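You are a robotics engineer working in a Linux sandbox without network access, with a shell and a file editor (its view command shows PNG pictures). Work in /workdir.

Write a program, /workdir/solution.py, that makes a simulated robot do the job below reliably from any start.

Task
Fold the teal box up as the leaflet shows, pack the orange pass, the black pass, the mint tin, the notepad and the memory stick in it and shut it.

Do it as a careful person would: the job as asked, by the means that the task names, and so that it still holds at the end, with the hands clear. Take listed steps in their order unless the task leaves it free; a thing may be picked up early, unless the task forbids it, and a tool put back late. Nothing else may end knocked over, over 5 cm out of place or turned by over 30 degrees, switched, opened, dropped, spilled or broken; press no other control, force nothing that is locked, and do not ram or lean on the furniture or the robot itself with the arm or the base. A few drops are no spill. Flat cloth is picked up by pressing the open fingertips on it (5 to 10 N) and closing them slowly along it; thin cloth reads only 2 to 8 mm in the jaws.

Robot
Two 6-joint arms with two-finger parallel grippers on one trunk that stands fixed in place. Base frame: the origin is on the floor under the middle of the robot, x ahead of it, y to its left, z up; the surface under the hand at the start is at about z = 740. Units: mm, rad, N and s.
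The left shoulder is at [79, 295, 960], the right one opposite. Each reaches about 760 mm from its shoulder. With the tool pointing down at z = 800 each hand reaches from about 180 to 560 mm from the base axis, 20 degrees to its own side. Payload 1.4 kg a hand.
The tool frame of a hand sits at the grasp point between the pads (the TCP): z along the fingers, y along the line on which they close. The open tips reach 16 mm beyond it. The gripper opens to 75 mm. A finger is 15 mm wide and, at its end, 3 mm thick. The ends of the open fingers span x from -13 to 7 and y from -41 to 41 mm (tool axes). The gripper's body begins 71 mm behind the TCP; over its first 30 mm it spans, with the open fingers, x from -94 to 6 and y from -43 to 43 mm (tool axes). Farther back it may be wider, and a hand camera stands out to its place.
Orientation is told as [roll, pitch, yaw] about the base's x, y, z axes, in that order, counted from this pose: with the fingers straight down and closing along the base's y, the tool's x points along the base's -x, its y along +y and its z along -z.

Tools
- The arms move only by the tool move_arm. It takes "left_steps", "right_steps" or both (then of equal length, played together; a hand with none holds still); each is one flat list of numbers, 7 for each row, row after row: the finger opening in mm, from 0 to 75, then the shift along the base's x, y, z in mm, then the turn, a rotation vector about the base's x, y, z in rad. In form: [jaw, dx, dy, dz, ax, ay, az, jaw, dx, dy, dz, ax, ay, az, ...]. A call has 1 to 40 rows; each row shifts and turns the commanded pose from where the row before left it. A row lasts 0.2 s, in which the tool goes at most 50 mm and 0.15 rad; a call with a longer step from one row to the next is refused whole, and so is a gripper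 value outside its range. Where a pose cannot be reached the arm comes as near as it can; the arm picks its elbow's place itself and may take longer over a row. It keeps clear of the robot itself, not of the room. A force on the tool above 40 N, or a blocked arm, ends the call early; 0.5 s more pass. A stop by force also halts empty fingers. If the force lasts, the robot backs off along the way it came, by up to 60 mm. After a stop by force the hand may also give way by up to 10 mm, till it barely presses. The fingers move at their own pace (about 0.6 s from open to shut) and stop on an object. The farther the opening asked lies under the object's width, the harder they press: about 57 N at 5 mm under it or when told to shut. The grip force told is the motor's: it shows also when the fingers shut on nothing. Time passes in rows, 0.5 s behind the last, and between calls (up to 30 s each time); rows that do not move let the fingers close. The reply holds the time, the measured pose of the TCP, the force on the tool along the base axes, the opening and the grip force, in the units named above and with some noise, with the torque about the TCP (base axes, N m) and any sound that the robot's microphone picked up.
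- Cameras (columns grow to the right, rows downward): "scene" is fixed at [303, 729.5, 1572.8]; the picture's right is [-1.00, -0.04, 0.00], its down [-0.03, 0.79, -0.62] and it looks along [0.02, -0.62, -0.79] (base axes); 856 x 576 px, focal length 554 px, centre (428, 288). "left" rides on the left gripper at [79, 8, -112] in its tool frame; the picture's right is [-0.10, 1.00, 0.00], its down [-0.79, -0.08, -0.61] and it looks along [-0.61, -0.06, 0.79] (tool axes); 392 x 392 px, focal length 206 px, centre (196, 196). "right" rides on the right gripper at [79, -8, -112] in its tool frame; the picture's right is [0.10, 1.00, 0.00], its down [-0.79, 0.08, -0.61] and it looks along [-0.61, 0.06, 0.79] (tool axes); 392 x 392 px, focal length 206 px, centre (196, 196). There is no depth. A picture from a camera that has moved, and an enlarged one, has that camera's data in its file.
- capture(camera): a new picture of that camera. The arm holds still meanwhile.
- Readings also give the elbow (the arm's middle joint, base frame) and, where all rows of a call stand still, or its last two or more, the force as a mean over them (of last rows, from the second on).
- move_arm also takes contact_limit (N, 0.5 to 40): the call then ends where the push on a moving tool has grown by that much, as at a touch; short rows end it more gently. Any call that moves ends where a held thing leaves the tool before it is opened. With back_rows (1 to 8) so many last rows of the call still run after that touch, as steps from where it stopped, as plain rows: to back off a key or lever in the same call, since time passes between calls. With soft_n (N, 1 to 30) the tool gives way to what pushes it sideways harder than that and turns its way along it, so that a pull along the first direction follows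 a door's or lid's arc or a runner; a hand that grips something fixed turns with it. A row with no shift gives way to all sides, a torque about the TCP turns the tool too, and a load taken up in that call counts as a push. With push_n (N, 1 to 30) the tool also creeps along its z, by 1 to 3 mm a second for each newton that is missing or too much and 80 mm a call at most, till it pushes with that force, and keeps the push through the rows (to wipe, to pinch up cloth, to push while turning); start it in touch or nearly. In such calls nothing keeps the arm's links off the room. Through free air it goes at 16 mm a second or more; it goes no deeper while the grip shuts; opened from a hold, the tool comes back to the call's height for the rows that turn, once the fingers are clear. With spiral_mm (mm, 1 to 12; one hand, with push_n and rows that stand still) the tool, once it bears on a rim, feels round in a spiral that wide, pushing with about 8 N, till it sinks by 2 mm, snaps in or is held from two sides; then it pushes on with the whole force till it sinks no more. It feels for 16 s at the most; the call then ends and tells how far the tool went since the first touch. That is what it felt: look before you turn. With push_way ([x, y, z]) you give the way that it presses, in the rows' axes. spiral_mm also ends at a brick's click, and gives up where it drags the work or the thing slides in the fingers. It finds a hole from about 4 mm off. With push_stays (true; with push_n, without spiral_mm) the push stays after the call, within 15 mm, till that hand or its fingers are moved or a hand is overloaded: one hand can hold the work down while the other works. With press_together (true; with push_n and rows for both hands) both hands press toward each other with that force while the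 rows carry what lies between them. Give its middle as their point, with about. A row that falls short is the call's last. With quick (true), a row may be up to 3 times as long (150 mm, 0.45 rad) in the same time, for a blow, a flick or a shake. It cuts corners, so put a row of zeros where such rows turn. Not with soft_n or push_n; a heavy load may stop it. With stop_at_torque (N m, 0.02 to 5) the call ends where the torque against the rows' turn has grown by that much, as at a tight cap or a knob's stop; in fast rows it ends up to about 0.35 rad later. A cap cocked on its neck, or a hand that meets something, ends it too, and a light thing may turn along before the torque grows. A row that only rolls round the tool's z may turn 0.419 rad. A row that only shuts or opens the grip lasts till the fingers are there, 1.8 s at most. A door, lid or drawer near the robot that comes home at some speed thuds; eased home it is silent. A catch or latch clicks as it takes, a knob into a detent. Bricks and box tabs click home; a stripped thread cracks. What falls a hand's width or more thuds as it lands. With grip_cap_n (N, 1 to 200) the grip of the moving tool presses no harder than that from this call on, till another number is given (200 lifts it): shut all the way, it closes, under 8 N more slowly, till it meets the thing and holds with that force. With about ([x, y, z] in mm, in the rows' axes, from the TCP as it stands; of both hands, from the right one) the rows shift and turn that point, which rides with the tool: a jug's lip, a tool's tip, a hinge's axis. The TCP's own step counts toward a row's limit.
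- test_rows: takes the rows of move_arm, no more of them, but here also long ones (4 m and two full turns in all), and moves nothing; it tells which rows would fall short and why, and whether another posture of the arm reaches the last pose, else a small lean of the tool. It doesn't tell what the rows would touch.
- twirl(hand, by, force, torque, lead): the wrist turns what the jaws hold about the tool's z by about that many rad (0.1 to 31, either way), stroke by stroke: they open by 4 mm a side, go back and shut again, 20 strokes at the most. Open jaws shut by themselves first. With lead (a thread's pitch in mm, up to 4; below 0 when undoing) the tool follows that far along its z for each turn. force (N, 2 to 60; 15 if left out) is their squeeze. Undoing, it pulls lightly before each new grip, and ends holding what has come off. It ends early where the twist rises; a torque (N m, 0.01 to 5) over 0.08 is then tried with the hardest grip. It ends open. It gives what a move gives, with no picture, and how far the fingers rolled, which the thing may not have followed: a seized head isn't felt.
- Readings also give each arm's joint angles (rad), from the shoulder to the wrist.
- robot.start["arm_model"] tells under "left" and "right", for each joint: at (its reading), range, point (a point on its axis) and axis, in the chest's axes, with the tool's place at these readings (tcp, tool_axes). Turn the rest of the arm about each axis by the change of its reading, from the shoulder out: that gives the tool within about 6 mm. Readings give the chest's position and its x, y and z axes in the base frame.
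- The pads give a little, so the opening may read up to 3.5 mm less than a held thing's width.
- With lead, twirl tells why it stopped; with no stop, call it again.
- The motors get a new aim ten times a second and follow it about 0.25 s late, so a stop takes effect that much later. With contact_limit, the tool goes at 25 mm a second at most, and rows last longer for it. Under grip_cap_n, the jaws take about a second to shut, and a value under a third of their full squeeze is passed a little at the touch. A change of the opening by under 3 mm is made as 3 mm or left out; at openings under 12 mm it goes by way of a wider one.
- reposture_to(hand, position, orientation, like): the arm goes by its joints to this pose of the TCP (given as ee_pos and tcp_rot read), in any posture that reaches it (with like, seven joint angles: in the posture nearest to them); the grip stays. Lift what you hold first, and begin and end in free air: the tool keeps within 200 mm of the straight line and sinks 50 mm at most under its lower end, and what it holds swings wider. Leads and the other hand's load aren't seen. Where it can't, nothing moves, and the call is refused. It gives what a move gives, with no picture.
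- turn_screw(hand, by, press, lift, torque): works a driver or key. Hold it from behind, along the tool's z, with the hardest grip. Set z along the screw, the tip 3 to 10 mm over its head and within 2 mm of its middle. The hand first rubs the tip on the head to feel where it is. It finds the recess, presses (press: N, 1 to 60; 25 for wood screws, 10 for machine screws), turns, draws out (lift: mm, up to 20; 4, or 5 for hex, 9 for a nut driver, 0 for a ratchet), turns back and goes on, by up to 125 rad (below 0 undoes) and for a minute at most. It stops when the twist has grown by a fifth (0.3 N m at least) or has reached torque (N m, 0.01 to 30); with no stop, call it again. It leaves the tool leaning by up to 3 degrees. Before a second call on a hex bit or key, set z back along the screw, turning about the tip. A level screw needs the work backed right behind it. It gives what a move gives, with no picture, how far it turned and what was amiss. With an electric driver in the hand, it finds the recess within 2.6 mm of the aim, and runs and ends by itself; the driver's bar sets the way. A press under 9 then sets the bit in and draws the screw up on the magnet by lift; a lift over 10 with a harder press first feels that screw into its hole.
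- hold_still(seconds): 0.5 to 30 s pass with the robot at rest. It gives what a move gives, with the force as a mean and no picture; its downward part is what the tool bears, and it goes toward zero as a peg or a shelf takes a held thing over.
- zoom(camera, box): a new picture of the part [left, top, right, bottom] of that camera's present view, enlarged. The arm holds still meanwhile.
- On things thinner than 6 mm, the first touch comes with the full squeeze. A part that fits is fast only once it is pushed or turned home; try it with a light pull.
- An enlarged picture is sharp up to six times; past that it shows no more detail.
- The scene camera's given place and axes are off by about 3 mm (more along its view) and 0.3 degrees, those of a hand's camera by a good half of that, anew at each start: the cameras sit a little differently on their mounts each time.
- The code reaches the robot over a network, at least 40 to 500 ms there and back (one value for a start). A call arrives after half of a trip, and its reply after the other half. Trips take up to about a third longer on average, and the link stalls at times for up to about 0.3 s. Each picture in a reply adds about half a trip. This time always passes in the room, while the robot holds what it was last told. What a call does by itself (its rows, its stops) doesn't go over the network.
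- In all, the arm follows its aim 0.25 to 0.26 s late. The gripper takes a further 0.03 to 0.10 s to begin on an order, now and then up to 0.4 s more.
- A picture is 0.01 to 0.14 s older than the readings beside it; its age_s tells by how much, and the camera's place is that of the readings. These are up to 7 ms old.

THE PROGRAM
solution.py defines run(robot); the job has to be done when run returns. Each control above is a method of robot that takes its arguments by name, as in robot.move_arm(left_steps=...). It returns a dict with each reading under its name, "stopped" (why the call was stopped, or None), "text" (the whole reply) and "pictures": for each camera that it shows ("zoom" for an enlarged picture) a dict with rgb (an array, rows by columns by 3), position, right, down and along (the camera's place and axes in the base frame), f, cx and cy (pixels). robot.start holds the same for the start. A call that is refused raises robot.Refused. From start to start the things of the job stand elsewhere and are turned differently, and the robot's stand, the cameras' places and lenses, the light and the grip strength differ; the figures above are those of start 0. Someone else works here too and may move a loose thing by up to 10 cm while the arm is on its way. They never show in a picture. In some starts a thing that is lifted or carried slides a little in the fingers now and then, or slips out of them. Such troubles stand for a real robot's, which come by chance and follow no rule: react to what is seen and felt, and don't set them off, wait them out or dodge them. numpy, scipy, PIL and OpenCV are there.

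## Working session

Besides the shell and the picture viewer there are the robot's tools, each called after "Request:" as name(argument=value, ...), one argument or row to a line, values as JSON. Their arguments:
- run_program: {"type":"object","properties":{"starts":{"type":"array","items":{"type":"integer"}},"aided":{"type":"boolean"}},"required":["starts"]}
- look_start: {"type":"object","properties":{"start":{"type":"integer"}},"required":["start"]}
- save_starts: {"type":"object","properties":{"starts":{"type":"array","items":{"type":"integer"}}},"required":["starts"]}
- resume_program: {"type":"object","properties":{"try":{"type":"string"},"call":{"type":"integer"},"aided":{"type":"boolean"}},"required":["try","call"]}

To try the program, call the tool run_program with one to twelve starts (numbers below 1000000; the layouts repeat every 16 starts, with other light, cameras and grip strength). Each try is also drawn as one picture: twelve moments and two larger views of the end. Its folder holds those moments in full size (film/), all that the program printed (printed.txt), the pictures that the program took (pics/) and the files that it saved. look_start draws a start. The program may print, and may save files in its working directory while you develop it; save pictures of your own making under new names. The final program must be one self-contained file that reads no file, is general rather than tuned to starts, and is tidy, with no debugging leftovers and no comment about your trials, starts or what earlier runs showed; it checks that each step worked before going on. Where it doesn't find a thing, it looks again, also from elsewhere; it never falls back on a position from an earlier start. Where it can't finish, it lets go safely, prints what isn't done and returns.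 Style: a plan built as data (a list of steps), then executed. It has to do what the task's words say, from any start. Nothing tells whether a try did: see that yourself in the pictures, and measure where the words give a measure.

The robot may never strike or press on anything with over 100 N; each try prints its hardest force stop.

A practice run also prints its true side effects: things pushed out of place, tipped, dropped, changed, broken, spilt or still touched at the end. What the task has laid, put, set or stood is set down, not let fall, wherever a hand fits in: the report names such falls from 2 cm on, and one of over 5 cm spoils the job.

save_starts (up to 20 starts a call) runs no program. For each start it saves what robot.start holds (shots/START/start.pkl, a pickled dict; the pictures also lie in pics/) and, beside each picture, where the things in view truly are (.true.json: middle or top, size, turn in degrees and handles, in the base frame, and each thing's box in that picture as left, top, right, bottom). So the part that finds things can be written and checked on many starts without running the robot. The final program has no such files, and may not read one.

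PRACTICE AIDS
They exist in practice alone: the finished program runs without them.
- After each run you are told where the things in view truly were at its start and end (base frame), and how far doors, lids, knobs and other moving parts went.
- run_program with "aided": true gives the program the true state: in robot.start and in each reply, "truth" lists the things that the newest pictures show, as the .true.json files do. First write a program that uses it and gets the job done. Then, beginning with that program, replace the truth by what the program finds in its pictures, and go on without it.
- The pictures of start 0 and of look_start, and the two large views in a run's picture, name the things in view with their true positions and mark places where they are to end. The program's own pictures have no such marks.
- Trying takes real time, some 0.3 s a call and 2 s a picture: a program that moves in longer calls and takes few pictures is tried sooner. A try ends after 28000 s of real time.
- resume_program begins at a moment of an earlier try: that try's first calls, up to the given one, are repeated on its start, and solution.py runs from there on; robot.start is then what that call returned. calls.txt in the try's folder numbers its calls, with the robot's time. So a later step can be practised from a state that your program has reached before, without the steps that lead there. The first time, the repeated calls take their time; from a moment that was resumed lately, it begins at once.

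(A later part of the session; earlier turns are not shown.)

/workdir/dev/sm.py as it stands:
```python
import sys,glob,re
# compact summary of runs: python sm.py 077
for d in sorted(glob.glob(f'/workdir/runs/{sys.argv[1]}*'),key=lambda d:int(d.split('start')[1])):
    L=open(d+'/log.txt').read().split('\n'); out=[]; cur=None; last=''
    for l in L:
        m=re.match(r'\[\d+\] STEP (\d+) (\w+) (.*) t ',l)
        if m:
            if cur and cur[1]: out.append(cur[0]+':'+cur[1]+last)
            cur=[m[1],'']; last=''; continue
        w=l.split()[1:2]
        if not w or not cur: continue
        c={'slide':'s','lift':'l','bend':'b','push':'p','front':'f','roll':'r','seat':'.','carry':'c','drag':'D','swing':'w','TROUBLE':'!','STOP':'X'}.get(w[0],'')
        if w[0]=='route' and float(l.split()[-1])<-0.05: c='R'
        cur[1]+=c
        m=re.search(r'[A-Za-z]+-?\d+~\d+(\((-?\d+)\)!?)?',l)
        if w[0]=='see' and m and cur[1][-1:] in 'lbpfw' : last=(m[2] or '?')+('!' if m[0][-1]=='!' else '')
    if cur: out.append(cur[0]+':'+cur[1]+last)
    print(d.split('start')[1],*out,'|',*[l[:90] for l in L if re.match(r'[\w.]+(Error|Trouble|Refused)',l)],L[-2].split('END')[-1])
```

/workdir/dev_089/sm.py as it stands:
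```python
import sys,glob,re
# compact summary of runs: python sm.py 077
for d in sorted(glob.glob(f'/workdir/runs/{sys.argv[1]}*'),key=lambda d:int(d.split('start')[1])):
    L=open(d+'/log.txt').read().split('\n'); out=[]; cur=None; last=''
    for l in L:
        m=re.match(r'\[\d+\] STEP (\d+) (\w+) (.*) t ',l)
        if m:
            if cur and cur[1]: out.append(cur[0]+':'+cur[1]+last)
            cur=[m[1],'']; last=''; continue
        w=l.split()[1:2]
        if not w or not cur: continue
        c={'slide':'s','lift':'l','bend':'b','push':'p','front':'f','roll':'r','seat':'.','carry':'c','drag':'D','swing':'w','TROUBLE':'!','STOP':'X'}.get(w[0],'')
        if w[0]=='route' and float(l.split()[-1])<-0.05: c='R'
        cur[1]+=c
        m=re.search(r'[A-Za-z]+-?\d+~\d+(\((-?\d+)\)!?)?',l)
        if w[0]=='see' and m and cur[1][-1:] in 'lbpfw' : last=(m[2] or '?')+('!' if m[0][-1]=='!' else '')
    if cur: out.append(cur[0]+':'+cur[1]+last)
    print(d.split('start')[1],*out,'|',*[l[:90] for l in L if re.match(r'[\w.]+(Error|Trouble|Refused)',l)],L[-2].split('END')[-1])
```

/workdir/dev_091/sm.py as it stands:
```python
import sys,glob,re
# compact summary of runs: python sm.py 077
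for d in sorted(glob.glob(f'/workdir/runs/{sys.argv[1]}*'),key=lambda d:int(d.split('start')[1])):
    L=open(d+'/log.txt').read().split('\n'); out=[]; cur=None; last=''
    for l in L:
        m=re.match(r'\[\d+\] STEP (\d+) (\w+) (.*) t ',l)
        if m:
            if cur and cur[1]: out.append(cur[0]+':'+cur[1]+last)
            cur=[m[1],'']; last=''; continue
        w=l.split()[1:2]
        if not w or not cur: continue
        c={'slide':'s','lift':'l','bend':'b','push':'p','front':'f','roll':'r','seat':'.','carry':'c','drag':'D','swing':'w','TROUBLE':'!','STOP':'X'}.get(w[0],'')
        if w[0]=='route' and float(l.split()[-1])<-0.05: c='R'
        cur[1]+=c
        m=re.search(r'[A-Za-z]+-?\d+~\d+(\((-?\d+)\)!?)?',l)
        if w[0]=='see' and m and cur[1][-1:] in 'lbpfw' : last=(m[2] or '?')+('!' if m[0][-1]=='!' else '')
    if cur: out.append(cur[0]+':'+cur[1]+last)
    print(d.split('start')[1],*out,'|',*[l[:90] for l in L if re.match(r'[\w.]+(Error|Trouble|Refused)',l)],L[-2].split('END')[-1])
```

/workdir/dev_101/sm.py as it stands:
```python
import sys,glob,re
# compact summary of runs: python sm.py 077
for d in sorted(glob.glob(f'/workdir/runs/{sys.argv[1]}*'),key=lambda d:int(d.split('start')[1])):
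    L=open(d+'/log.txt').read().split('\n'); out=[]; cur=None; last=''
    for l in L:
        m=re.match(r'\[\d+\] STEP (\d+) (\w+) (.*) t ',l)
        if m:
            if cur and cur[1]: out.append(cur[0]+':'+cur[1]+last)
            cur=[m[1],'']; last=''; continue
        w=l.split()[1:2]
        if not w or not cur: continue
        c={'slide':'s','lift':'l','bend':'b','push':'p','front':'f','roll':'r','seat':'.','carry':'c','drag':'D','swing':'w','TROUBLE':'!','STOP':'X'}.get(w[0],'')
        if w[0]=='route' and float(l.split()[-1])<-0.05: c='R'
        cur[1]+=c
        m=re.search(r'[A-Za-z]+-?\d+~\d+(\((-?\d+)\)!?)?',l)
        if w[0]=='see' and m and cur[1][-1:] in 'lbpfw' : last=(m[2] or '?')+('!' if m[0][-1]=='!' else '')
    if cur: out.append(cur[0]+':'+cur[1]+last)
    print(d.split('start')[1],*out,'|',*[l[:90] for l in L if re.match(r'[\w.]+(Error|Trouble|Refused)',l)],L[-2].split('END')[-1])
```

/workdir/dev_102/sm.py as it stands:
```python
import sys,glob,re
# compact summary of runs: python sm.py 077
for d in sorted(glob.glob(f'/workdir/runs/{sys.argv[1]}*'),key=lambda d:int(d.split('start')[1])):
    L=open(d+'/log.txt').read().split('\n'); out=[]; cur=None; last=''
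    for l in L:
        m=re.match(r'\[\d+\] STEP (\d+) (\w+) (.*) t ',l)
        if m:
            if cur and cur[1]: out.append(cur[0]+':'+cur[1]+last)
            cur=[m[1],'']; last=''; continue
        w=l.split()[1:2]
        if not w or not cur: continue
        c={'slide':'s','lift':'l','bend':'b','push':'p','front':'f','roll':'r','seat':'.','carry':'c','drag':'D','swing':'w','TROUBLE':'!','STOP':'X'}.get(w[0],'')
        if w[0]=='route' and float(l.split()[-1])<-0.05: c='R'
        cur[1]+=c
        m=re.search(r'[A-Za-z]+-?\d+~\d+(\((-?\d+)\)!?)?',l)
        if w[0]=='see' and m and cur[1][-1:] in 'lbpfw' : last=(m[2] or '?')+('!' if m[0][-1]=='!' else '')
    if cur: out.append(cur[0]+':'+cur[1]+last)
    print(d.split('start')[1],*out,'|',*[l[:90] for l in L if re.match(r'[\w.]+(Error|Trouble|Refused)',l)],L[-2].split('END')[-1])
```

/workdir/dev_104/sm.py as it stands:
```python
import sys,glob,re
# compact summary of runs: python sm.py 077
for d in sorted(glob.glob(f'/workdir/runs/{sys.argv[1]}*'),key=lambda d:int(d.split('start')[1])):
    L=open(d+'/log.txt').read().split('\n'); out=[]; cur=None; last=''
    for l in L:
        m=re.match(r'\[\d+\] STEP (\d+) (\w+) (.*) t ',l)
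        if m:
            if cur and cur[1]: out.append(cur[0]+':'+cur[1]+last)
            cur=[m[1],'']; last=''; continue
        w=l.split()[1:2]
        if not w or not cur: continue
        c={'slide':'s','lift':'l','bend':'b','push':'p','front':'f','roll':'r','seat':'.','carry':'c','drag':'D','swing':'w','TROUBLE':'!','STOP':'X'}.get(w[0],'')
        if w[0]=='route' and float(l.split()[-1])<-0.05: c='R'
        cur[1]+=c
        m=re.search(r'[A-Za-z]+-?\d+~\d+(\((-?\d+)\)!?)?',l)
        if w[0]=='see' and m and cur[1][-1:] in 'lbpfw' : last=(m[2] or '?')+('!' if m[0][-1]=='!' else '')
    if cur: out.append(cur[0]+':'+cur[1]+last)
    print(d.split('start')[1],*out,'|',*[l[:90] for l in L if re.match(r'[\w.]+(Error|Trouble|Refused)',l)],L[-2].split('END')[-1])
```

Request:
run_program(
  starts=[300,301,302,303,304,305,306,307,308,309,310,311],
  aided=true,
)

```text
start 300: the program ran to its end; ended at 1460 s after 690 calls; force stops 0; side effects: none; picture: runs/105_start300/film.png
truly, at the start (base frame, mm): teal box middle [425.0, -112.0, 741.0], turned -9.0 degrees; orange pass middle [271.0, -417.0, 748.0], turned 86.0 degrees; teal box inside top [425.0, -110.0, 743.0], turned -9.0 degrees; black pass middle [406.0, -477.0, 748.0], turned 1.0 degrees; mint tin middle [298.0, 270.0, 749.0], turned -152.0 degrees; notepad middle [304.0, 451.0, 749.0], turned 174.0 degrees; memory stick middle [446.0, 350.0, 749.0], turned 137.0 degrees; teal box left back ear middle [311.0, 24.0, 741.0], turned to 0.0 degrees (shut 90.0, open 0.0); teal box left lid wing middle [339.0, 139.0, 741.0], turned to 0.0 degrees (shut 90.0, open 0.0); teal box left side middle [293.0, -92.0, 741.0], turned to 0.0 degrees (shut 90.0, open 0.0);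 teal box lid middle [460.0, 117.0, 741.0], turned to 0.0 degrees (shut 90.0, open 0.0); teal box back wall middle [443.0, 5.0, 741.0], turned to -0.0 degrees (shut 90.0, open 0.0); teal box inner wall middle [398.0, -287.0, 741.0], turned to -0.0 degrees (shut 90.0, open 0.0); teal box wall top middle [402.0, -258.0, 741.0], turned to -0.0 degrees (shut 90.0, open 0.0); teal box lid flap middle [476.0, 224.0, 741.0], turned to 0.0 degrees (shut 90.0, open 0.0); green lanyard head middle [300.0, -789.0, 795.0], turned -90.0 degrees
truly, at the end (base frame, mm): teal box middle [369.0, -58.0, 741.0], turned 0.0 degrees; green lanyard head middle [300.0, -789.0, 795.0], turned -90.0 degrees; teal box wall top middle [369.0, -147.0, 794.0], turned to 93.2 degrees (shut 90.0, open 0.0); teal box front wall middle [369.0, -150.0, 768.0], turned to 89.5 degrees (shut 90.0, open 0.0); teal box inner wall middle [369.0, -143.0, 768.0], turned to 86.0 degrees (shut 90.0, open 0.0); teal box lid flap middle [369.0, -139.0, 770.0], turned to 87.3 degrees (shut 90.0, open 0.0)
truly, parts that move: teal box left back ear turns from 90 (shut) to 0 (open) degrees: 0 at the start, -76.2 to 159.3 on the way, 94.2 at the end; teal box left lid wing turns from 90 (shut) to 0 (open) degrees: 0 at the start, 0 to 160.1 on the way, 90.5 at the end; teal box left side turns from 90 (shut) to 0 (open) degrees: 0 at the start, 0 to 160.2 on the way, 90.6 at the end; teal box lid turns from 90 (shut) to 0 (open) degrees: 0 at the start, -1.6 to 92.8 on the way, 92.5 at the end; teal box back wall turns from 90 (shut) to 0 (open) degrees: -0 at the start, -0.1 to 88.1 on the way, 88.1 at the end; teal box inner wall turns from 90 (shut) to 0 (open) degrees: -0 at the start, -4.5 to 109.5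 on the way, 86 at the end; teal box wall top turns from 90 (shut) to 0 (open) degrees: -0 at the start, -0 to 113.6 on the way, 93.2 at the end; teal box lid flap turns from 90 (shut) to 0 (open) degrees: 0 at the start, 0 to 135.4 on the way, 87.3 at the end

start 301: the program ran to its end; ended at 1382 s after 729 calls; force stops 1, the hardest at 46 N; side effects: none; picture: runs/105_start301/film.png
truly, at the start (base frame, mm): teal box middle [382.0, -137.0, 741.0], turned 31.0 degrees; orange pass middle [371.0, -456.0, 748.0], turned -34.0 degrees; teal box inside top [381.0, -136.0, 743.0], turned 31.0 degrees; black pass middle [572.0, -341.0, 748.0], turned 129.0 degrees; mint tin middle [492.0, 338.0, 749.0], turned -11.0 degrees; notepad middle [458.0, 226.0, 749.0], turned -91.0 degrees; memory stick middle [537.0, 448.0, 749.0], turned -5.0 degrees; teal box left side middle [268.0, -205.0, 741.0], turned to 0.0 degrees (shut 90.0, open 0.0); teal box left back ear middle [208.0, -104.0, 741.0], turned to 0.0 degrees (shut 90.0, open 0.0); teal box back wall middle [322.0, -35.0, 741.0], turned to -0.0 degrees (shut 90.0, open 0.0); teal box left front ear middle [328.0, -306.0, 741.0], turned to -0.0 degrees (shut 90.0, open 0.0); teal box front wall middle [443.0, -239.0, 741.0], turned to -0.0 degrees (shut 90.0, open 0.0); teal box wall top middle [458.0, -264.0, 741.0], turned to -0.0 degrees (shut 90.0, open 0.0); teal box left lid wing middle [157.0, 2.0, 741.0], turned to 0.0 degrees (shut 90.0, open 0.0); teal box lid middle [264.0, 62.0, 741.0], turned to -0.0 degrees (shut 90.0, open 0.0); teal box right side middle [497.0, -69.0, 741.0], turned to 0.0 degrees (shut 90.0, open 0.0)
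truly, at the end (base frame, mm): teal box middle [368.0, -77.0, 741.0], turned 1.0 degrees; orange pass middle [371.0, -456.0, 748.0], turned -34.0 degrees; teal box inside top [368.0, -76.0, 743.0], turned 1.0 degrees; black pass middle [572.0, -341.0, 748.0], turned 129.0 degrees; mint tin middle [492.0, 338.0, 749.0], turned -11.0 degrees; notepad middle [392.0, 509.0, 749.0], turned -49.0 degrees; memory stick middle [537.0, 448.0, 749.0], turned -5.0 degrees; teal box lid flap middle [363.0, 170.0, 904.0], turned to 64.5 degrees (shut 90.0, open 0.0); teal box lid middle [364.0, 122.0, 818.0], turned to 37.3 degrees (shut 90.0, open 0.0); teal box left side middle [262.0, -80.0, 768.0], turned to 90.5 degrees (shut 90.0, open 0.0); teal box wall top middle [370.0, -166.0, 794.0], turned to 91.8 degrees (shut 90.0, open 0.0); teal box left back ear middle [289.0, 9.0, 768.0], turned to 90.8 degrees (shut 90.0, open 0.0); teal box right lid wing middle [466.0, 111.0, 835.0], turned to 91.2 degrees (shut 90.0, open 0.0); teal box inner wall middle [370.0, -162.0, 768.0], turned to 87.4 degrees (shut 90.0, open 0.0); teal box left lid wing middle [262.0, 107.0, 835.0], turned to 90.0 degrees (shut 90.0, open 0.0); teal box front wall middle [371.0, -169.0, 768.0], turned to 89.5 degrees (shut 90.0, open 0.0)
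truly, parts that move: teal box left side turns from 90 (shut) to 0 (open) degrees: 0 at the start, 0 to 159.8 on the way, 90.5 at the end; teal box left back ear turns from 90 (shut) to 0 (open) degrees: 0 at the start, -74.7 to 153.3 on the way, 90.8 at the end; teal box back wall turns from 90 (shut) to 0 (open) degrees: -0 at the start, -0.1 to 12.9 on the way, 12.1 at the end; teal box left front ear turns from 90 (shut) to 0 (open) degrees: -0 at the start, -73 to 141.5 on the way, 89.6 at the end; teal box front wall turns from 90 (shut) to 0 (open) degrees: -0 at the start, -0.1 to 90.6 on the way, 89.5 at the end; teal box wall top turns from 90 (shut) to 0 (open) degrees: -0 at the start, -0 to 98.4 on the way, 91.8 at the end; teal box left lid wing turns from 90 (shut) to 0 (open) degrees: 0 at the start, 0 to 151.3 on the way, 90 at the end; teal box lid turns from 90 (shut) to 0 (open) degrees: -0 at the start, -1.7 to 75.3 on the way, 37.3 at the end
EXC

start 302: the program ran to its end; ended at 1807 s after 856 calls; force stops 0; side effects: none; picture: runs/105_start302/film.png
truly, at the start (base frame, mm): teal box middle [454.0, 42.0, 741.0], turned -10.0 degrees; orange pass middle [347.0, -234.0, 748.0], turned 11.0 degrees; teal box inside top [454.0, 44.0, 743.0], turned -10.0 degrees; black pass middle [705.0, -250.0, 748.0], turned 34.0 degrees; mint tin middle [535.0, 450.0, 749.0], turned -5.0 degrees; notepad middle [545.0, 578.0, 749.0], turned 167.0 degrees; memory stick middle [340.0, 483.0, 749.0], turned -162.0 degrees; teal box left front ear middle [303.0, -51.0, 741.0], turned to -0.0 degrees (shut 90.0, open 0.0); teal box left side middle [323.0, 65.0, 741.0], turned to 0.0 degrees (shut 90.0, open 0.0); teal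 box front wall middle [434.0, -74.0, 741.0], turned to -0.0 degrees (shut 90.0, open 0.0); teal box wall top middle [428.0, -104.0, 741.0], turned to -0.0 degrees (shut 90.0, open 0.0); teal box inner wall middle [423.0, -133.0, 741.0], turned to -0.0 degrees (shut 90.0, open 0.0); teal box left back ear middle [343.0, 181.0, 741.0], turned to 0.0 degrees (shut 90.0, open 0.0); teal box back wall middle [474.0, 159.0, 741.0], turned to -0.0 degrees (shut 90.0, open 0.0); teal box right front ear middle [565.0, -96.0, 741.0], turned to -0.0 degrees (shut 90.0, open 0.0); teal box left lid wing middle [374.0, 295.0, 741.0], turned to 0.0 degrees (shut 90.0, open 0.0)
truly, at the end (base frame, mm): teal box middle [354.0, 0.0, 741.0], turned -19.0 degrees; green lanyard head middle [350.0, -689.0, 795.0], turned -90.0 degrees; pass sleeve middle [250.0, -761.0, 784.0], turned -90.0 degrees; long lanyard rest middle [341.0, -765.0, 765.0], turned -90.0 degrees; pass sleeve middle [250.0, -833.0, 784.0], turned -90.0 degrees; teal box left back ear middle [310.0, 108.0, 768.0], turned to 90.6 degrees (shut 90.0, open 0.0); teal box wall top middle [325.0, -84.0, 795.0], turned to 90.3 degrees (shut 90.0, open 0.0); teal box front wall middle [324.0, -87.0, 768.0], turned to 89.5 degrees (shut 90.0, open 0.0); teal box inner wall middle [326.0, -80.0, 768.0], turned to 88.9 degrees (shut 90.0, open 0.0); teal box lid flap middle [328.0, -76.0, 775.0], turned to 88.3 degrees (shut 90.0, open 0.0)
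truly, parts that move: teal box left front ear turns from 90 (shut) to 0 (open) degrees: -0 at the start, -44.8 to 139.8 on the way, 89.6 at the end; teal box left side turns from 90 (shut) to 0 (open) degrees: 0 at the start, 0 to 160.9 on the way, 90.7 at the end; teal box front wall turns from 90 (shut) to 0 (open) degrees: -0 at the start, -0.1 to 90.5 on the way, 89.5 at the end; teal box wall top turns from 90 (shut) to 0 (open) degrees: -0 at the start, -0 to 98.2 on the way, 90.3 at the end; teal box inner wall turns from 90 (shut) to 0 (open) degrees: -0 at the start, -0.4 to 110.4 on the way, 88.9 at the end; teal box left back ear turns from 90 (shut) to 0 (open) degrees: 0 at the start, -78.5 to 155.7 on the way, 90.6 at the end; teal box back wall turns from 90 (shut) to 0 (open) degrees: -0 at the start, -0 to 90.5 on the way, 87.7 at the end; teal box right front ear turns from 90 (shut) to 0 (open) degrees: -0 at the start, -76 to 143.8 on the way, 89.6 at the end

start 303: the program ran to its end; ended at 1544 s after 746 calls; force stops 0; side effects: none; picture: runs/105_start303/film.png
truly, at the start (base frame, mm): teal box middle [404.0, -71.0, 741.0], turned -7.0 degrees; orange pass middle [318.0, -452.0, 748.0], turned -157.0 degrees; teal box inside top [404.0, -69.0, 743.0], turned -7.0 degrees; black pass middle [483.0, -365.0, 748.0], turned -114.0 degrees; mint tin middle [320.0, 340.0, 749.0], turned 106.0 degrees; memory stick middle [400.0, 377.0, 749.0], turned -58.0 degrees; teal box left lid wing middle [312.0, 178.0, 741.0], turned to 0.0 degrees (shut 90.0, open 0.0); teal box lid middle [433.0, 159.0, 741.0], turned to 0.0 degrees (shut 90.0, open 0.0); teal box left back ear middle [287.0, 63.0, 741.0], turned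 to 0.0 degrees (shut 90.0, open 0.0); teal box lid flap middle [448.0, 266.0, 741.0], turned to 0.0 degrees (shut 90.0, open 0.0); teal box back wall middle [419.0, 47.0, 741.0], turned to -0.0 degrees (shut 90.0, open 0.0); teal box right lid wing middle [556.0, 146.0, 741.0], turned to 0.0 degrees (shut 90.0, open 0.0); teal box left side middle [271.0, -53.0, 741.0], turned to 0.0 degrees (shut 90.0, open 0.0); teal box right back ear middle [551.0, 29.0, 741.0], turned to 0.0 degrees (shut 90.0, open 0.0); teal box inner wall middle [381.0, -247.0, 741.0], turned to -0.0 degrees (shut 90.0, open 0.0); teal box wall top middle [384.0, -218.0, 741.0], turned to -0.0 degrees (shut 90.0, open 0.0)
truly, at the end (base frame, mm): teal box middle [369.0, -62.0, 741.0], turned 2.0 degrees; green lanyard head middle [300.0, -789.0, 795.0], turned -90.0 degrees; teal box wall top middle [372.0, -150.0, 795.0], turned to 90.2 degrees (shut 90.0, open 0.0); teal box front wall middle [372.0, -154.0, 768.0], turned to 89.5 degrees (shut 90.0, open 0.0); teal box inner wall middle [372.0, -146.0, 768.0], turned to 89.0 degrees (shut 90.0, open 0.0); teal box lid flap middle [372.0, -142.0, 768.0], turned to 86.8 degrees (shut 90.0, open 0.0)
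truly, parts that move: teal box left lid wing turns from 90 (shut) to 0 (open) degrees: 0 at the start, 0 to 156.6 on the way, 91 at the end; teal box lid turns from 90 (shut) to 0 (open) degrees: 0 at the start, -1.6 to 93.3 on the way, 93.1 at the end; teal box left back ear turns from 90 (shut) to 0 (open) degrees: 0 at the start, -77.9 to 158.4 on the way, 94 at the end; teal box lid flap turns from 90 (shut) to 0 (open) degrees: 0 at the start, 0 to 134.2 on the way, 86.8 at the end; teal box back wall turns from 90 (shut) to 0 (open) degrees: -0 at the start, -0.1 to 88.9 on the way, 88.9 at the end; teal box right lid wing turns from 90 (shut) to 0 (open) degrees: 0 at the start, 0 to 159.3 on the way, 94.9 at the end; teal box left side turns from 90 (shut) to 0 (open) degrees: 0 at the start, 0 to 160.8 on the way, 90.4 at the end; teal box right back ear turns from 90 (shut) to 0 (open) degrees: 0 at the start, -75.4 to 171.9 on the way, 102.3 at the end

start 304: the program ran to its end; ended at 1636 s after 679 calls; force stops 0; side effects: none; picture: runs/105_start304/film.png
truly, at the start (base frame, mm): teal box middle [365.0, -128.0, 741.0], turned -2.0 degrees; orange pass middle [271.0, -389.0, 748.0], turned -129.0 degrees; teal box inside top [365.0, -126.0, 743.0], turned -2.0 degrees; black pass middle [449.0, -418.0, 748.0], turned 164.0 degrees; mint tin middle [298.0, 353.0, 749.0], turned -4.0 degrees; notepad middle [403.0, 476.0, 749.0], turned -64.0 degrees; memory stick middle [384.0, 349.0, 749.0], turned 103.0 degrees; teal box lid flap middle [379.0, 212.0, 741.0], turned to 0.0 degrees (shut 90.0, open 0.0); teal box lid middle [374.0, 104.0, 741.0], turned to 0.0 degrees (shut 90.0, open 0.0); teal box left lid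 wing middle [252.0, 112.0, 741.0], turned to 0.0 degrees (shut 90.0, open 0.0); teal box right lid wing middle [497.0, 102.0, 741.0], turned to 0.0 degrees (shut 90.0, open 0.0); teal box back wall middle [370.0, -9.0, 741.0], turned to -0.0 degrees (shut 90.0, open 0.0); teal box left side middle [232.0, -122.0, 741.0], turned to 0.0 degrees (shut 90.0, open 0.0); teal box left back ear middle [237.0, -5.0, 741.0], turned to 0.0 degrees (shut 90.0, open 0.0); teal box left front ear middle [227.0, -239.0, 741.0], turned to -0.0 degrees (shut 90.0, open 0.0); teal box front wall middle [360.0, -246.0, 741.0], turned to -0.0 degrees (shut 90.0, open 0.0)
truly, at the end (base frame, mm): green lanyard head middle [300.0, -789.0, 795.0], turned -90.0 degrees; teal box left front ear middle [302.0, -130.0, 768.0], turned to 89.6 degrees (shut 90.0, open 0.0); teal box wall top middle [379.0, -131.0, 794.0], turned to 91.0 degrees (shut 90.0, open 0.0); teal box front wall middle [379.0, -134.0, 768.0], turned to 89.5 degrees (shut 90.0, open 0.0); pass sleeve middle [200.0, -861.0, 784.0], turned -90.0 degrees; teal box inner wall middle [379.0, -127.0, 768.0], turned to 88.2 degrees (shut 90.0, open 0.0); teal box lid flap middle [379.0, -122.0, 771.0], turned to 87.1 degrees (shut 90.0, open 0.0)
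truly, parts that move: teal box lid flap turns from 90 (shut) to 0 (open) degrees: 0 at the start, 0 to 133.4 on the way, 87.1 at the end; teal box lid turns from 90 (shut) to 0 (open) degrees: 0 at the start, -1.8 to 92.8 on the way, 92.6 at the end; teal box left lid wing turns from 90 (shut) to 0 (open) degrees: 0 at the start, 0 to 159.1 on the way, 90.4 at the end; teal box right lid wing turns from 90 (shut) to 0 (open) degrees: 0 at the start, 0 to 158.2 on the way, 94.1 at the end; teal box back wall turns from 90 (shut) to 0 (open) degrees: -0 at the start, -0.1 to 39.1 on the way, 38.7 at the end; teal box left side turns from 90 (shut) to 0 (open) degrees: 0 at the start, 0 to 160.1 on the way, 90.6 at the end; teal box left back ear turns from 90 (shut) to 0 (open) degrees: 0 at the start, -75.8 to 155.8 on the way, 87 at the end; teal box left front ear turns from 90 (shut) to 0 (open) degrees: -0 at the start, -75.9 to 138.8 on the way, 89.6 at the end

start 305: the program ran to its end; ended at 1500 s after 742 calls; force stops 0; side effects: none; picture: runs/105_start305/film.png
truly, at the start (base frame, mm): teal box middle [402.0, -4.0, 741.0], turned -7.0 degrees; orange pass middle [357.0, -342.0, 748.0], turned 148.0 degrees; teal box inside top [402.0, -2.0, 743.0], turned -7.0 degrees; black pass middle [553.0, -266.0, 748.0], turned 24.0 degrees; mint tin middle [296.0, 429.0, 749.0], turned -62.0 degrees; notepad middle [418.0, 425.0, 749.0], turned 90.0 degrees; memory stick middle [639.0, 374.0, 749.0], turned -112.0 degrees; teal box left lid wing middle [310.0, 245.0, 741.0], turned to 0.0 degrees (shut 90.0, open 0.0); teal box left back ear middle [285.0, 130.0, 741.0], turned to 0.0 degrees (shut 90.0, open 0.0); teal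 box lid middle [432.0, 225.0, 741.0], turned to 0.0 degrees (shut 90.0, open 0.0); teal box back wall middle [417.0, 113.0, 741.0], turned to -0.0 degrees (shut 90.0, open 0.0); teal box lid flap middle [446.0, 333.0, 741.0], turned to 0.0 degrees (shut 90.0, open 0.0); teal box left side middle [270.0, 13.0, 741.0], turned to 0.0 degrees (shut 90.0, open 0.0); teal box right lid wing middle [554.0, 213.0, 741.0], turned to 0.0 degrees (shut 90.0, open 0.0); teal box right back ear middle [549.0, 96.0, 741.0], turned to 0.0 degrees (shut 90.0, open 0.0); green lanyard head middle [300.0, -689.0, 795.0], turned -90.0 degrees
truly, at the end (base frame, mm): green lanyard head middle [300.0, -689.0, 795.0], turned -90.0 degrees; pass sleeve middle [200.0, -761.0, 784.0], turned -90.0 degrees; long lanyard rest middle [291.0, -765.0, 765.0], turned -90.0 degrees; teal box wall top middle [394.0, -136.0, 795.0], turned to 90.1 degrees (shut 90.0, open 0.0); teal box front wall middle [394.0, -139.0, 768.0], turned to 89.5 degrees (shut 90.0, open 0.0); teal box inner wall middle [394.0, -132.0, 768.0], turned to 89.1 degrees (shut 90.0, open 0.0); teal box lid flap middle [394.0, -127.0, 771.0], turned to 87.4 degrees (shut 90.0, open 0.0)
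truly, parts that move: teal box left lid wing turns from 90 (shut) to 0 (open) degrees: 0 at the start, 0 to 154.3 on the way, 89.9 at the end; teal box left back ear turns from 90 (shut) to 0 (open) degrees: 0 at the start, -49.7 to 154.8 on the way, 91.6 at the end; teal box lid turns from 90 (shut) to 0 (open) degrees: 0 at the start, -1.7 to 92.9 on the way, 92.5 at the end; teal box back wall turns from 90 (shut) to 0 (open) degrees: -0 at the start, -0.1 to 89.3 on the way, 89.3 at the end; teal box lid flap turns from 90 (shut) to 0 (open) degrees: 0 at the start, 0 to 137.3 on the way, 87.4 at the end; teal box left side turns from 90 (shut) to 0 (open) degrees: 0 at the start, 0 to 152.2 on the way, 90.3 at the end; teal box right lid wing turns from 90 (shut) to 0 (open) degrees: 0 at the start, 0 to 159.7 on the way, 95 at the end; teal box right back ear turns from 90 (shut) to 0 (open) degrees: 0 at the start, -76 to 168.5 on the way, 100.1 at the end

start 306: the program ran to its end; ended at 1708 s after 737 calls; force stops 0; side effects: none; picture: runs/105_start306/film.png
truly, at the start (base frame, mm): teal box middle [419.0, -103.0, 741.0], turned -3.0 degrees; orange pass middle [321.0, -409.0, 748.0], turned 29.0 degrees; teal box inside top [419.0, -102.0, 743.0], turned -3.0 degrees; black pass middle [567.0, -400.0, 748.0], turned 39.0 degrees; mint tin middle [531.0, 318.0, 749.0], turned 171.0 degrees; notepad middle [352.0, 313.0, 749.0], turned 52.0 degrees; memory stick middle [613.0, 414.0, 749.0], turned 155.0 degrees; teal box left lid wing middle [308.0, 137.0, 741.0], turned to 0.0 degrees (shut 90.0, open 0.0); teal box left back ear middle [292.0, 21.0, 741.0], turned to 0.0 degrees (shut 90.0, open 0.0); teal box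 left side middle [286.0, -97.0, 741.0], turned to 0.0 degrees (shut 90.0, open 0.0); teal box lid middle [431.0, 128.0, 741.0], turned to 0.0 degrees (shut 90.0, open 0.0); teal box left front ear middle [280.0, -214.0, 741.0], turned to -0.0 degrees (shut 90.0, open 0.0); teal box back wall middle [425.0, 15.0, 741.0], turned to -0.0 degrees (shut 90.0, open 0.0); teal box lid flap middle [436.0, 236.0, 741.0], turned to 0.0 degrees (shut 90.0, open 0.0); teal box front wall middle [413.0, -222.0, 741.0], turned to -0.0 degrees (shut 90.0, open 0.0); teal box wall top middle [411.0, -251.0, 741.0], turned to -0.0 degrees (shut 90.0, open 0.0)
truly, at the end (base frame, mm): teal box middle [368.0, -77.0, 741.0], turned 2.0 degrees; green lanyard head middle [350.0, -789.0, 795.0], turned -90.0 degrees; teal box wall top middle [372.0, -166.0, 795.0], turned to 90.0 degrees (shut 90.0, open 0.0); teal box front wall middle [372.0, -169.0, 768.0], turned to 89.5 degrees (shut 90.0, open 0.0); teal box inner wall middle [372.0, -162.0, 768.0], turned to 89.2 degrees (shut 90.0, open 0.0); teal box lid flap middle [372.0, -158.0, 768.0], turned to 86.7 degrees (shut 90.0, open 0.0)
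truly, parts that move: teal box left lid wing turns from 90 (shut) to 0 (open) degrees: 0 at the start, 0 to 161 on the way, 91.2 at the end; teal box left back ear turns from 90 (shut) to 0 (open) degrees: 0 at the start, -75.5 to 153.5 on the way, 91 at the end; teal box left side turns from 90 (shut) to 0 (open) degrees: 0 at the start, 0 to 160 on the way, 90.5 at the end; teal box lid turns from 90 (shut) to 0 (open) degrees: 0 at the start, -1.8 to 93.5 on the way, 93.2 at the end; teal box left front ear turns from 90 (shut) to 0 (open) degrees: -0 at the start, -75.4 to 141.8 on the way, 89.6 at the end; teal box back wall turns from 90 (shut) to 0 (open) degrees: -0 at the start, -0.1 to 88.7 on the way, 88.2 at the end; teal box lid flap turns from 90 (shut) to 0 (open) degrees: 0 at the start, 0 to 137.6 on the way, 86.7 at the end; teal box front wall turns from 90 (shut) to 0 (open) degrees: -0 at the start, -0.1 to 90.6 on the way, 89.5 at the end

start 307: the program ran to its end; ended at 1551 s after 710 calls; force stops 0; side effects: none; picture: runs/105_start307/film.png
truly, at the start (base frame, mm): teal box middle [374.0, -178.0, 741.0], turned 15.0 degrees; orange pass middle [288.0, -488.0, 748.0], turned 118.0 degrees; teal box inside top [374.0, -176.0, 743.0], turned 15.0 degrees; black pass middle [593.0, -508.0, 748.0], turned 126.0 degrees; mint tin middle [272.0, 257.0, 749.0], turned 60.0 degrees; notepad middle [374.0, 344.0, 749.0], turned 155.0 degrees; memory stick middle [613.0, 230.0, 749.0], turned 9.0 degrees; teal box lid middle [315.0, 46.0, 741.0], turned to 0.0 degrees (shut 90.0, open 0.0); teal box lid flap middle [288.0, 151.0, 741.0], turned to 0.0 degrees (shut 90.0, open 0.0); teal box right lid wing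 middle [433.0, 81.0, 741.0], turned to 0.0 degrees (shut 90.0, open 0.0); teal box left side middle [245.0, -211.0, 741.0], turned to 0.0 degrees (shut 90.0, open 0.0); teal box left lid wing middle [196.0, 18.0, 741.0], turned to 0.0 degrees (shut 90.0, open 0.0); teal box back wall middle [344.0, -63.0, 741.0], turned to -0.0 degrees (shut 90.0, open 0.0); teal box left back ear middle [216.0, -98.0, 741.0], turned to 0.0 degrees (shut 90.0, open 0.0); teal box right back ear middle [473.0, -30.0, 741.0], turned to 0.0 degrees (shut 90.0, open 0.0); teal box left front ear middle [275.0, -325.0, 741.0], turned to -0.0 degrees (shut 90.0, open 0.0)
truly, at the end (base frame, mm): teal box middle [368.0, -65.0, 741.0], turned -1.0 degrees; teal box wall top middle [367.0, -153.0, 795.0], turned to 90.5 degrees (shut 90.0, open 0.0); teal box front wall middle [367.0, -157.0, 768.0], turned to 89.5 degrees (shut 90.0, open 0.0); teal box inner wall middle [367.0, -150.0, 768.0], turned to 88.7 degrees (shut 90.0, open 0.0); teal box lid flap middle [367.0, -145.0, 767.0], turned to 86.5 degrees (shut 90.0, open 0.0)
truly, parts that move: teal box lid turns from 90 (shut) to 0 (open) degrees: 0 at the start, -1.7 to 93.9 on the way, 93.4 at the end; teal box lid flap turns from 90 (shut) to 0 (open) degrees: 0 at the start, 0 to 133.4 on the way, 86.5 at the end; teal box right lid wing turns from 90 (shut) to 0 (open) degrees: 0 at the start, 0 to 151.3 on the way, 89.9 at the end; teal box left side turns from 90 (shut) to 0 (open) degrees: 0 at the start, 0 to 159.9 on the way, 90.5 at the end; teal box left lid wing turns from 90 (shut) to 0 (open) degrees: 0 at the start, 0 to 158.6 on the way, 90.8 at the end; teal box back wall turns from 90 (shut) to 0 (open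) degrees: -0 at the start, -0 to 88.3 on the way, 88.2 at the end; teal box left back ear turns from 90 (shut) to 0 (open) degrees: 0 at the start, -75 to 150.9 on the way, 90.1 at the end; teal box right back ear turns from 90 (shut) to 0 (open) degrees: 0 at the start, -76.6 to 165.9 on the way, 94.7 at the end

start 308: the program ran to its end; ended at 1647 s after 859 calls; force stops 1, the hardest at 40 N; side effects: none; picture: runs/105_start308/film.png
truly, at the start (base frame, mm): teal box middle [522.0, -85.0, 741.0], turned 32.0 degrees; orange pass middle [418.0, -334.0, 748.0], turned 51.0 degrees; teal box inside top [521.0, -84.0, 743.0], turned 32.0 degrees; black pass middle [631.0, -383.0, 748.0], turned 0.0 degrees; mint tin middle [536.0, 287.0, 749.0], turned -44.0 degrees; notepad middle [651.0, 494.0, 749.0], turned -43.0 degrees; memory stick middle [446.0, 491.0, 749.0], turned 15.0 degrees; teal box left front ear middle [470.0, -255.0, 741.0], turned to -0.0 degrees (shut 90.0, open 0.0); teal box lid flap middle [344.0, 204.0, 741.0], turned to 0.0 degrees (shut 90.0, open 0.0); teal box left side middle [408.0, -155.0, 741.0], turned to 0.0 degrees (shut 90.0, open 0.0); green lanyard head middle [450.0, -739.0, 795.0], turned -90.0 degrees
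truly, at the end (base frame, mm): teal box middle [400.0, -31.0, 741.0], turned -16.0 degrees; green lanyard head middle [450.0, -739.0, 795.0], turned -90.0 degrees; pass sleeve middle [350.0, -811.0, 784.0], turned -90.0 degrees; teal box wall top middle [376.0, -116.0, 795.0], turned to 89.8 degrees (shut 90.0, open 0.0); teal box front wall middle [375.0, -119.0, 768.0], turned to 89.5 degrees (shut 90.0, open 0.0); teal box inner wall middle [377.0, -112.0, 768.0], turned to 89.4 degrees (shut 90.0, open 0.0); teal box lid flap middle [378.0, -108.0, 770.0], turned to 86.9 degrees (shut 90.0, open 0.0)
truly, parts that move: teal box left front ear turns from 90 (shut) to 0 (open) degrees: -0 at the start, -71.8 to 140.2 on the way, 89.6 at the end; teal box lid flap turns from 90 (shut) to 0 (open) degrees: 0 at the start, 0 to 134.9 on the way, 86.9 at the end; teal box left side turns from 90 (shut) to 0 (open) degrees: 0 at the start, 0 to 159.5 on the way, 90.5 at the end; teal box right lid wing turns from 90 (shut) to 0 (open) degrees: 0 at the start, 0 to 157.5 on the way, 93.7 at the end; teal box left lid wing turns from 90 (shut) to 0 (open) degrees: 0 at the start, 0 to 159.2 on the way, 90.8 at the end; teal box left back ear turns from 90 (shut) to 0 (open) degrees: 0 at the start, -73.8 to 156.4 on the way, 92.4 at the end; teal box lid turns from 90 (shut) to 0 (open) degrees: -0 at the start, -1.7 to 93 on the way, 93 at the end; teal box back wall turns from 90 (shut) to 0 (open) degrees: -0 at the start, -0.1 to 90.5 on the way, 87.9 at the end

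start 309: the program ran to its end; ended at 1522 s after 778 calls; force stops 0; side effects: none; picture: runs/105_start309/film.png
truly, at the start (base frame, mm): teal box middle [357.0, -60.0, 741.0], turned 4.0 degrees; orange pass middle [246.0, -398.0, 748.0], turned 159.0 degrees; teal box inside top [357.0, -59.0, 743.0], turned 4.0 degrees; black pass middle [498.0, -349.0, 748.0], turned 16.0 degrees; mint tin middle [267.0, 475.0, 749.0], turned -72.0 degrees; notepad middle [470.0, 320.0, 749.0], turned 128.0 degrees; memory stick middle [345.0, 509.0, 749.0], turned 81.0 degrees; teal box left side middle [224.0, -69.0, 741.0], turned to 0.0 degrees (shut 90.0, open 0.0); teal box front wall middle [365.0, -178.0, 741.0], turned to -0.0 degrees (shut 90.0, open 0.0); teal box left front ear middle [232.0, -186.0, 741.0], turned to -0.0 degrees (shut 90.0, open 0.0); teal box wall top middle [367.0, -208.0, 741.0], turned to -0.0 degrees (shut 90.0, open 0.0); teal box inner wall middle [369.0, -238.0, 741.0], turned to -0.0 degrees (shut 90.0, open 0.0); teal box back wall middle [350.0, 58.0, 741.0], turned to -0.0 degrees (shut 90.0, open 0.0); teal box left back ear middle [217.0, 48.0, 741.0], turned to 0.0 degrees (shut 90.0, open 0.0); teal box right side middle [490.0, -52.0, 741.0], turned to 0.0 degrees (shut 90.0, open 0.0); teal box right front ear middle [498.0, -169.0, 741.0], turned to -0.0 degrees (shut 90.0, open 0.0)
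truly, at the end (base frame, mm): green lanyard head middle [250.0, -739.0, 795.0], turned -90.0 degrees; teal box wall top middle [394.0, -152.0, 795.0], turned to 89.1 degrees (shut 90.0, open 0.0); teal box front wall middle [394.0, -155.0, 768.0], turned to 89.5 degrees (shut 90.0, open 0.0); teal box inner wall middle [394.0, -148.0, 769.0], turned to 90.1 degrees (shut 90.0, open 0.0); teal box lid flap middle [394.0, -144.0, 774.0], turned to 88.2 degrees (shut 90.0, open 0.0); long lanyard rest middle [241.0, -815.0, 765.0], turned -90.0 degrees
truly, parts that move: teal box left side turns from 90 (shut) to 0 (open) degrees: 0 at the start, 0 to 159.2 on the way, 90.6 at the end; teal box front wall turns from 90 (shut) to 0 (open) degrees: -0 at the start, -0.1 to 90.6 on the way, 89.5 at the end; teal box left front ear turns from 90 (shut) to 0 (open) degrees: -0 at the start, -73.1 to 140.2 on the way, 89.6 at the end; teal box wall top turns from 90 (shut) to 0 (open) degrees: -0 at the start, -0.3 to 105.9 on the way, 89.1 at the end; teal box inner wall turns from 90 (shut) to 0 (open) degrees: -0 at the start, -3.1 to 109.5 on the way, 90.1 at the end; teal box back wall turns from 90 (shut) to 0 (open) degrees: -0 at the start, -0.1 to 38.6 on the way, 38.6 at the end; teal box left back ear turns from 90 (shut) to 0 (open) degrees: 0 at the start, -73.1 to 155.6 on the way, 92.2 at the end; teal box right side turns from 90 (shut) to 0 (open) degrees: 0 at the start, 0 to 151.6 on the way, 90.5 at the end

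start 310: the program ran to its end; ended at 1873 s after 849 calls; force stops 0; side effects: none; picture: runs/105_start310/film.png
truly, at the start (base frame, mm): teal box middle [509.0, 59.0, 741.0], turned 13.0 degrees; orange pass middle [446.0, -266.0, 748.0], turned 48.0 degrees; teal box inside top [508.0, 60.0, 743.0], turned 13.0 degrees; black pass middle [682.0, -235.0, 748.0], turned -95.0 degrees; mint tin middle [541.0, 587.0, 749.0], turned -12.0 degrees; notepad middle [449.0, 536.0, 749.0], turned -7.0 degrees; memory stick middle [704.0, 374.0, 749.0], turned 113.0 degrees; teal box left lid wing middle [336.0, 259.0, 741.0], turned to 0.0 degrees (shut 90.0, open 0.0); teal box left back ear middle [352.0, 143.0, 741.0], turned to 0.0 degrees (shut 90.0, open 0.0); teal box lid middle [456.0, 284.0, 741.0], turned to 0.0 degrees (shut 90.0, open 0.0); teal box left side middle [379.0, 28.0, 741.0], turned to 0.0 degrees (shut 90.0, open 0.0); teal box left front ear middle [406.0, -86.0, 741.0], turned to -0.0 degrees (shut 90.0, open 0.0); teal box lid flap middle [431.0, 389.0, 741.0], turned to 0.0 degrees (shut 90.0, open 0.0); teal box back wall middle [482.0, 174.0, 741.0], turned to -0.0 degrees (shut 90.0, open 0.0); teal box front wall middle [535.0, -57.0, 741.0], turned to -0.0 degrees (shut 90.0, open 0.0); teal box right lid wing middle [575.0, 315.0, 741.0], turned to 0.0 degrees (shut 90.0, open 0.0)
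truly, at the end (base frame, mm): teal box middle [402.0, -16.0, 741.0], turned -21.0 degrees; teal box inside top [402.0, -14.0, 743.0], turned -21.0 degrees; green lanyard head middle [450.0, -689.0, 795.0], turned -90.0 degrees; pass sleeve middle [350.0, -761.0, 784.0], turned -90.0 degrees; long lanyard rest middle [441.0, -765.0, 765.0], turned -90.0 degrees; teal box wall top middle [370.0, -98.0, 795.0], turned to 90.4 degrees (shut 90.0, open 0.0); teal box front wall middle [369.0, -101.0, 768.0], turned to 89.5 degrees (shut 90.0, open 0.0); teal box left back ear middle [361.0, 93.0, 768.0], turned to 93.4 degrees (shut 90.0, open 0.0)
truly, parts that move: teal box left lid wing turns from 90 (shut) to 0 (open) degrees: 0 at the start, 0 to 150.4 on the way, 89.5 at the end; teal box left back ear turns from 90 (shut) to 0 (open) degrees: 0 at the start, -77.5 to 158 on the way, 93.4 at the end; teal box lid turns from 90 (shut) to 0 (open) degrees: 0 at the start, -1.5 to 93.8 on the way, 93.5 at the end; teal box left side turns from 90 (shut) to 0 (open) degrees: 0 at the start, 0 to 160.6 on the way, 90.3 at the end; teal box left front ear turns from 90 (shut) to 0 (open) degrees: -0 at the start, -77.6 to 137.5 on the way, 89.6 at the end; teal box lid flap turns from 90 (shut) to 0 (open) degrees: 0 at the start, 0 to 138.7 on the way, 86.3 at the end; teal box back wall turns from 90 (shut) to 0 (open) degrees: -0 at the start, -0 to 88.4 on the way, 88.1 at the end; teal box front wall turns from 90 (shut) to 0 (open) degrees: -0 at the start, -0.1 to 90.6 on the way, 89.5 at the end

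start 311: the program ran to its end; ended at 1585 s after 798 calls; force stops 0; side effects: none; picture: runs/105_start311/film.png
truly, at the start (base frame, mm): teal box middle [475.0, -81.0, 741.0], turned -1.0 degrees; orange pass middle [337.0, -441.0, 748.0], turned 43.0 degrees; teal box inside top [475.0, -80.0, 743.0], turned -1.0 degrees; black pass middle [495.0, -419.0, 748.0], turned 125.0 degrees; mint tin middle [306.0, 386.0, 749.0], turned -19.0 degrees; notepad middle [485.0, 536.0, 749.0], turned 55.0 degrees; memory stick middle [650.0, 455.0, 749.0], turned 15.0 degrees; teal box left lid wing middle [357.0, 156.0, 741.0], turned to 0.0 degrees (shut 90.0, open 0.0); teal box lid middle [480.0, 150.0, 741.0], turned to 0.0 degrees (shut 90.0, open 0.0); teal box lid flap middle [482.0, 258.0, 741.0], turned to 0.0 degrees (shut 90.0, open 0.0); teal box left back ear middle [344.0, 39.0, 741.0], turned to 0.0 degrees (shut 90.0, open 0.0); teal box back wall middle [477.0, 37.0, 741.0], turned to -0.0 degrees (shut 90.0, open 0.0); teal box right lid wing middle [602.0, 151.0, 741.0], turned to 0.0 degrees (shut 90.0, open 0.0); teal box left side middle [342.0, -79.0, 741.0], turned to 0.0 degrees (shut 90.0, open 0.0); teal box left front ear middle [340.0, -196.0, 741.0], turned to -0.0 degrees (shut 90.0, open 0.0); teal box inner wall middle [472.0, -259.0, 741.0], turned to -0.0 degrees (shut 90.0, open 0.0)
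truly, at the end (base frame, mm): teal box middle [357.0, -64.0, 741.0], turned -10.0 degrees; green lanyard head middle [350.0, -739.0, 795.0], turned -90.0 degrees; pass sleeve middle [250.0, -811.0, 784.0], turned -90.0 degrees; long lanyard rest middle [341.0, -815.0, 765.0], turned -90.0 degrees; pass sleeve middle [250.0, -883.0, 784.0], turned -90.0 degrees
truly, parts that move: teal box left lid wing turns from 90 (shut) to 0 (open) degrees: 0 at the start, 0 to 149.8 on the way, 89.1 at the end; teal box lid turns from 90 (shut) to 0 (open) degrees: 0 at the start, -1.6 to 93.4 on the way, 93 at the end; teal box lid flap turns from 90 (shut) to 0 (open) degrees: 0 at the start, 0 to 134.5 on the way, 86.9 at the end; teal box left back ear turns from 90 (shut) to 0 (open) degrees: 0 at the start, -75.5 to 156.7 on the way, 91.8 at the end; teal box back wall turns from 90 (shut) to 0 (open) degrees: -0 at the start, -0.1 to 90.5 on the way, 87.9 at the end; teal box right lid wing turns from 90 (shut) to 0 (open) degrees: 0 at the start, 0 to 150.7 on the way, 89.7 at the end; teal box left side turns from 90 (shut) to 0 (open) degrees: 0 at the start, 0 to 160 on the way, 90.5 at the end; teal box left front ear turns from 90 (shut) to 0 (open) degrees: -0 at the start, -75.5 to 141.3 on the way, 89.6 at the end
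```

```bash
cd /workdir/dev; python sm.py 105; grep -h "stood" ../runs/105_*/log.txt; grep -n "STEP 2[3-9]" -A0 ../runs/105_start301/log.txt
```

```text
300 5:sll68 6:p-44 7:sll57 8:p-43 9:p-23 10:p95 11:cssp-30 12:p101 13:lll67 18:f43 19:r.. 20:lllb94 21:sllb96 22:llb80 25:s 27:c 28:c 29:c 30:c 31:c 37:w181 |  cpu 66 clock 1459.9
301 5:sll56 6:p-43 7:slll58 8:p-41 9:csssp-22 10:ssp92 11:sp-42 12:p100 13:slll53 18:f43 19:r..X! 20:llb91 21:slsllb90 22:llb79 25:s 26:? | solmod.Trouble: the back wall doesn't stay as it should  cpu 78 clock None
302 1:DDDD 3:c 5:sll58 6:p-43 7:sll54 8:p-45 9:p-22 10:p93 11:ssp-26 12:p98 13:csllll57 18:f45 19:r.. 20:lllb93 21:ssllb96 22:llb81 27:c 28:c 29:c 30:c 31:c 37:w179 |  cpu 77 clock 1806.5
303 5:sll51 6:p-43 7:sll58 8:p-44 9:p-26 10:p95 11:sp-29 12:p103 13:sslllll48 18:f45 19:r.. 20:lllb95 21:sllllb93 22:llb79 25:s 27:c 28:c 29:c 30:c 31:c 37:w? |  cpu 70 clock 1543.9
304 5:ll58 6:p-42 7:sll55 8:p-43 9:sp-22 10:p93 11:sp-22 12:p100 13:lll65 18:f44 19:sr. 20:llb94 21:sllb95 22:llb79 25:s 27:c 28:c 29:cc 30:c 31:c 37:w? |  cpu 65 clock 1635.5
305 4:c 5:sll57 6:p-43 7:ssll67 8:p-21 9:sp-21 10:p92 11:sssp-26 12:p101 13:sllll57 18:f41 19:r.... 20:lllb95 21:sllb92 22:llb82 27:c 28:c 29:c 30:c 31:c 37:w? |  cpu 74 clock 1500.0
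306 4:c 5:sll55 6:p-43 7:sll57 8:p-43 9:p-21 10:p92 11:sp-22 12:p99 13:sll52 18:f45 19:r.. 20:lllb93 21:sllb96 22:llllb82 25:s 27:c 28:c 29:c 30:c 31:c 37:w? |  cpu 69 clock 1708.3
307 1:D 4:c 5:ll52 6:p-44 7:sll52 8:p-43 9:csp-22 10:p90 11:sp-21 12:p99 13:ll58 18:f44 19:sr.. 20:llb90 21:sllllb95 22:llb79 25:s 27:c 28:c 29:c 30:c 31:c 37:w182 |  cpu 66 clock 1550.8
308 1:c 3:c 5:csslX!l58 6:p-42 7:sslll53 8:p-41 9:sp-25 10:p93 11:ssp-27 12:sp100 13:lll52 18:f44 19:r.. 20:lllb94 21:cssslllb95 22:lllb80 27:c 28:c 29:c 30:c 31:c 37:w181 |  cpu 77 clock 1647.2
309 5:slll57 6:p-21 7:sssslll55 8:p-41 9:csp-20 10:p93 11:sp-16 12:p100 13:sllll53 18:f44 19:r.. 20:lllb92 21:sllllbb98 22:llb80 27:c 28:c 29:c 30:c 31:c 37:w? |  cpu 76 clock 1522.1
310 1:DD 2:c 4:Dc 5:csllll56 6:p-43 7:slll53 8:p-44 9:p-21 10:p94 11:ssp-43 12:p103 13:sslll54 18:f43 19:sr..... 20:slllb92 21:ssllb90 22:lllb82 27:c 28:cc 29:c 30:c 31:c 37:w182 |  cpu 77 clock 1872.5
311 4:c 5:slll60 6:p-42 7:sll54 8:p-43 9:p-22 10:p94 11:sp-34 12:p102 13:sllllll52 18:f44 19:r.. 20:lllb90 21:sslllb89 22:llb80 25:s 27:c 28:c 29:c 30:c 31:c!c 37:w181 |  cpu 73 clock 1584.6
[554]   stood [369.0, -60.0] t0 pz[370.0, 32.0, 794.0] Lid8 Rw94 Fl81 T90 [-1. -8.  1.]
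[639]   stood [369.0, -77.0] t0 pz[365.0, 59.0, 769.0] Lid75 Rw91 Fl81 T92 [-6.  5. -9.]
[650]   stood [369.0, -77.0] t0 pz[365.0, 57.0, 772.0] Lid73 Rw91 Fl77 T92 [ -3. -12.   2.]
[670]   stood [368.0, -77.0] t0 pz[365.0, 58.0, 772.0] Lid74 Rw91 Fl74 T92 [ -3. -13.   2.]
[688]   stood [368.0, -77.0] t0 pz[365.0, 58.0, 772.0] Lid74 Rw91 Fl70 T92 [ -5. -11.   1.]
[704]   stood [368.0, -77.0] t0 pz[365.0, 58.0, 772.0] Lid74 Rw91 Fl67 T92 [ -4. -11.   1.]
[722]   stood [368.0, -77.0] t0 pz[365.0, 57.0, 772.0] Lid74 Rw91 Fl63 T92 [-5. -9.  2.]
[708]   stood [352.0, -5.0] t0 pz[386.0, 83.0, 794.0] Lid7 Lw91 Fl80 T90 [ -6. -11.   4.]
[594]   stood [369.0, -65.0] t0 pz[365.0, 26.0, 794.0] Lid10 Lw91 Rw95 Fl73 T90 [ 3. -0.  3.]
[527]   stood [381.0, -46.0] t0 pz[381.0, 46.0, 794.0] Lid12 Lw90 Fl69 T91 [ 0.  0. -1.]
[603]   stood [395.0, -48.0] t0 pz[396.0, 44.0, 794.0] Lid7 Lw90 Rw95 Fl82 T90 [  1. -13.  -1.]
[605]   stood [368.0, -78.0] t0 pz[364.0, 13.0, 794.0] Lid10 Lw91 Fl76 T90 [ 0. -1.  4.]
[574]   stood [368.0, -65.0] t0 pz[369.0, 28.0, 794.0] Lid8 Fl79 T90 [-2. -8.  4.]
[704]   stood [398.0, -41.0] t0 pz[433.0, 46.0, 794.0] Lid7 Lw91 Fl69 T90 [ -6. -11.  -1.]
[643]   stood [395.0, -72.0] t0 pz[396.0, 19.0, 794.0] Lid9 Lw91 Rw92 Fl76 T89 [ 2. -1. -2.]
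[699]   stood [401.0, -17.0] t0 pz[435.0, 71.0, 794.0] Lid6 Lw90 Fl84 T90 [-11. -21.   3.]
[635]   stood [356.0, -65.0] t0 pz[372.0, 28.0, 794.0] Lid8 Rw90 Fl80 T90 [ -3. -11.   0.]
202:[597] STEP 23 Fold right lid wing t 1111 cpu 65
--
204:[599] STEP 24 Fold left lid wing t 1111 cpu 65
--
206:[601] STEP 25 RaiseBack back wall t 1111 cpu 65
--
214:[628] STEP 26 StandBack back wall t 1167 cpu 69
```

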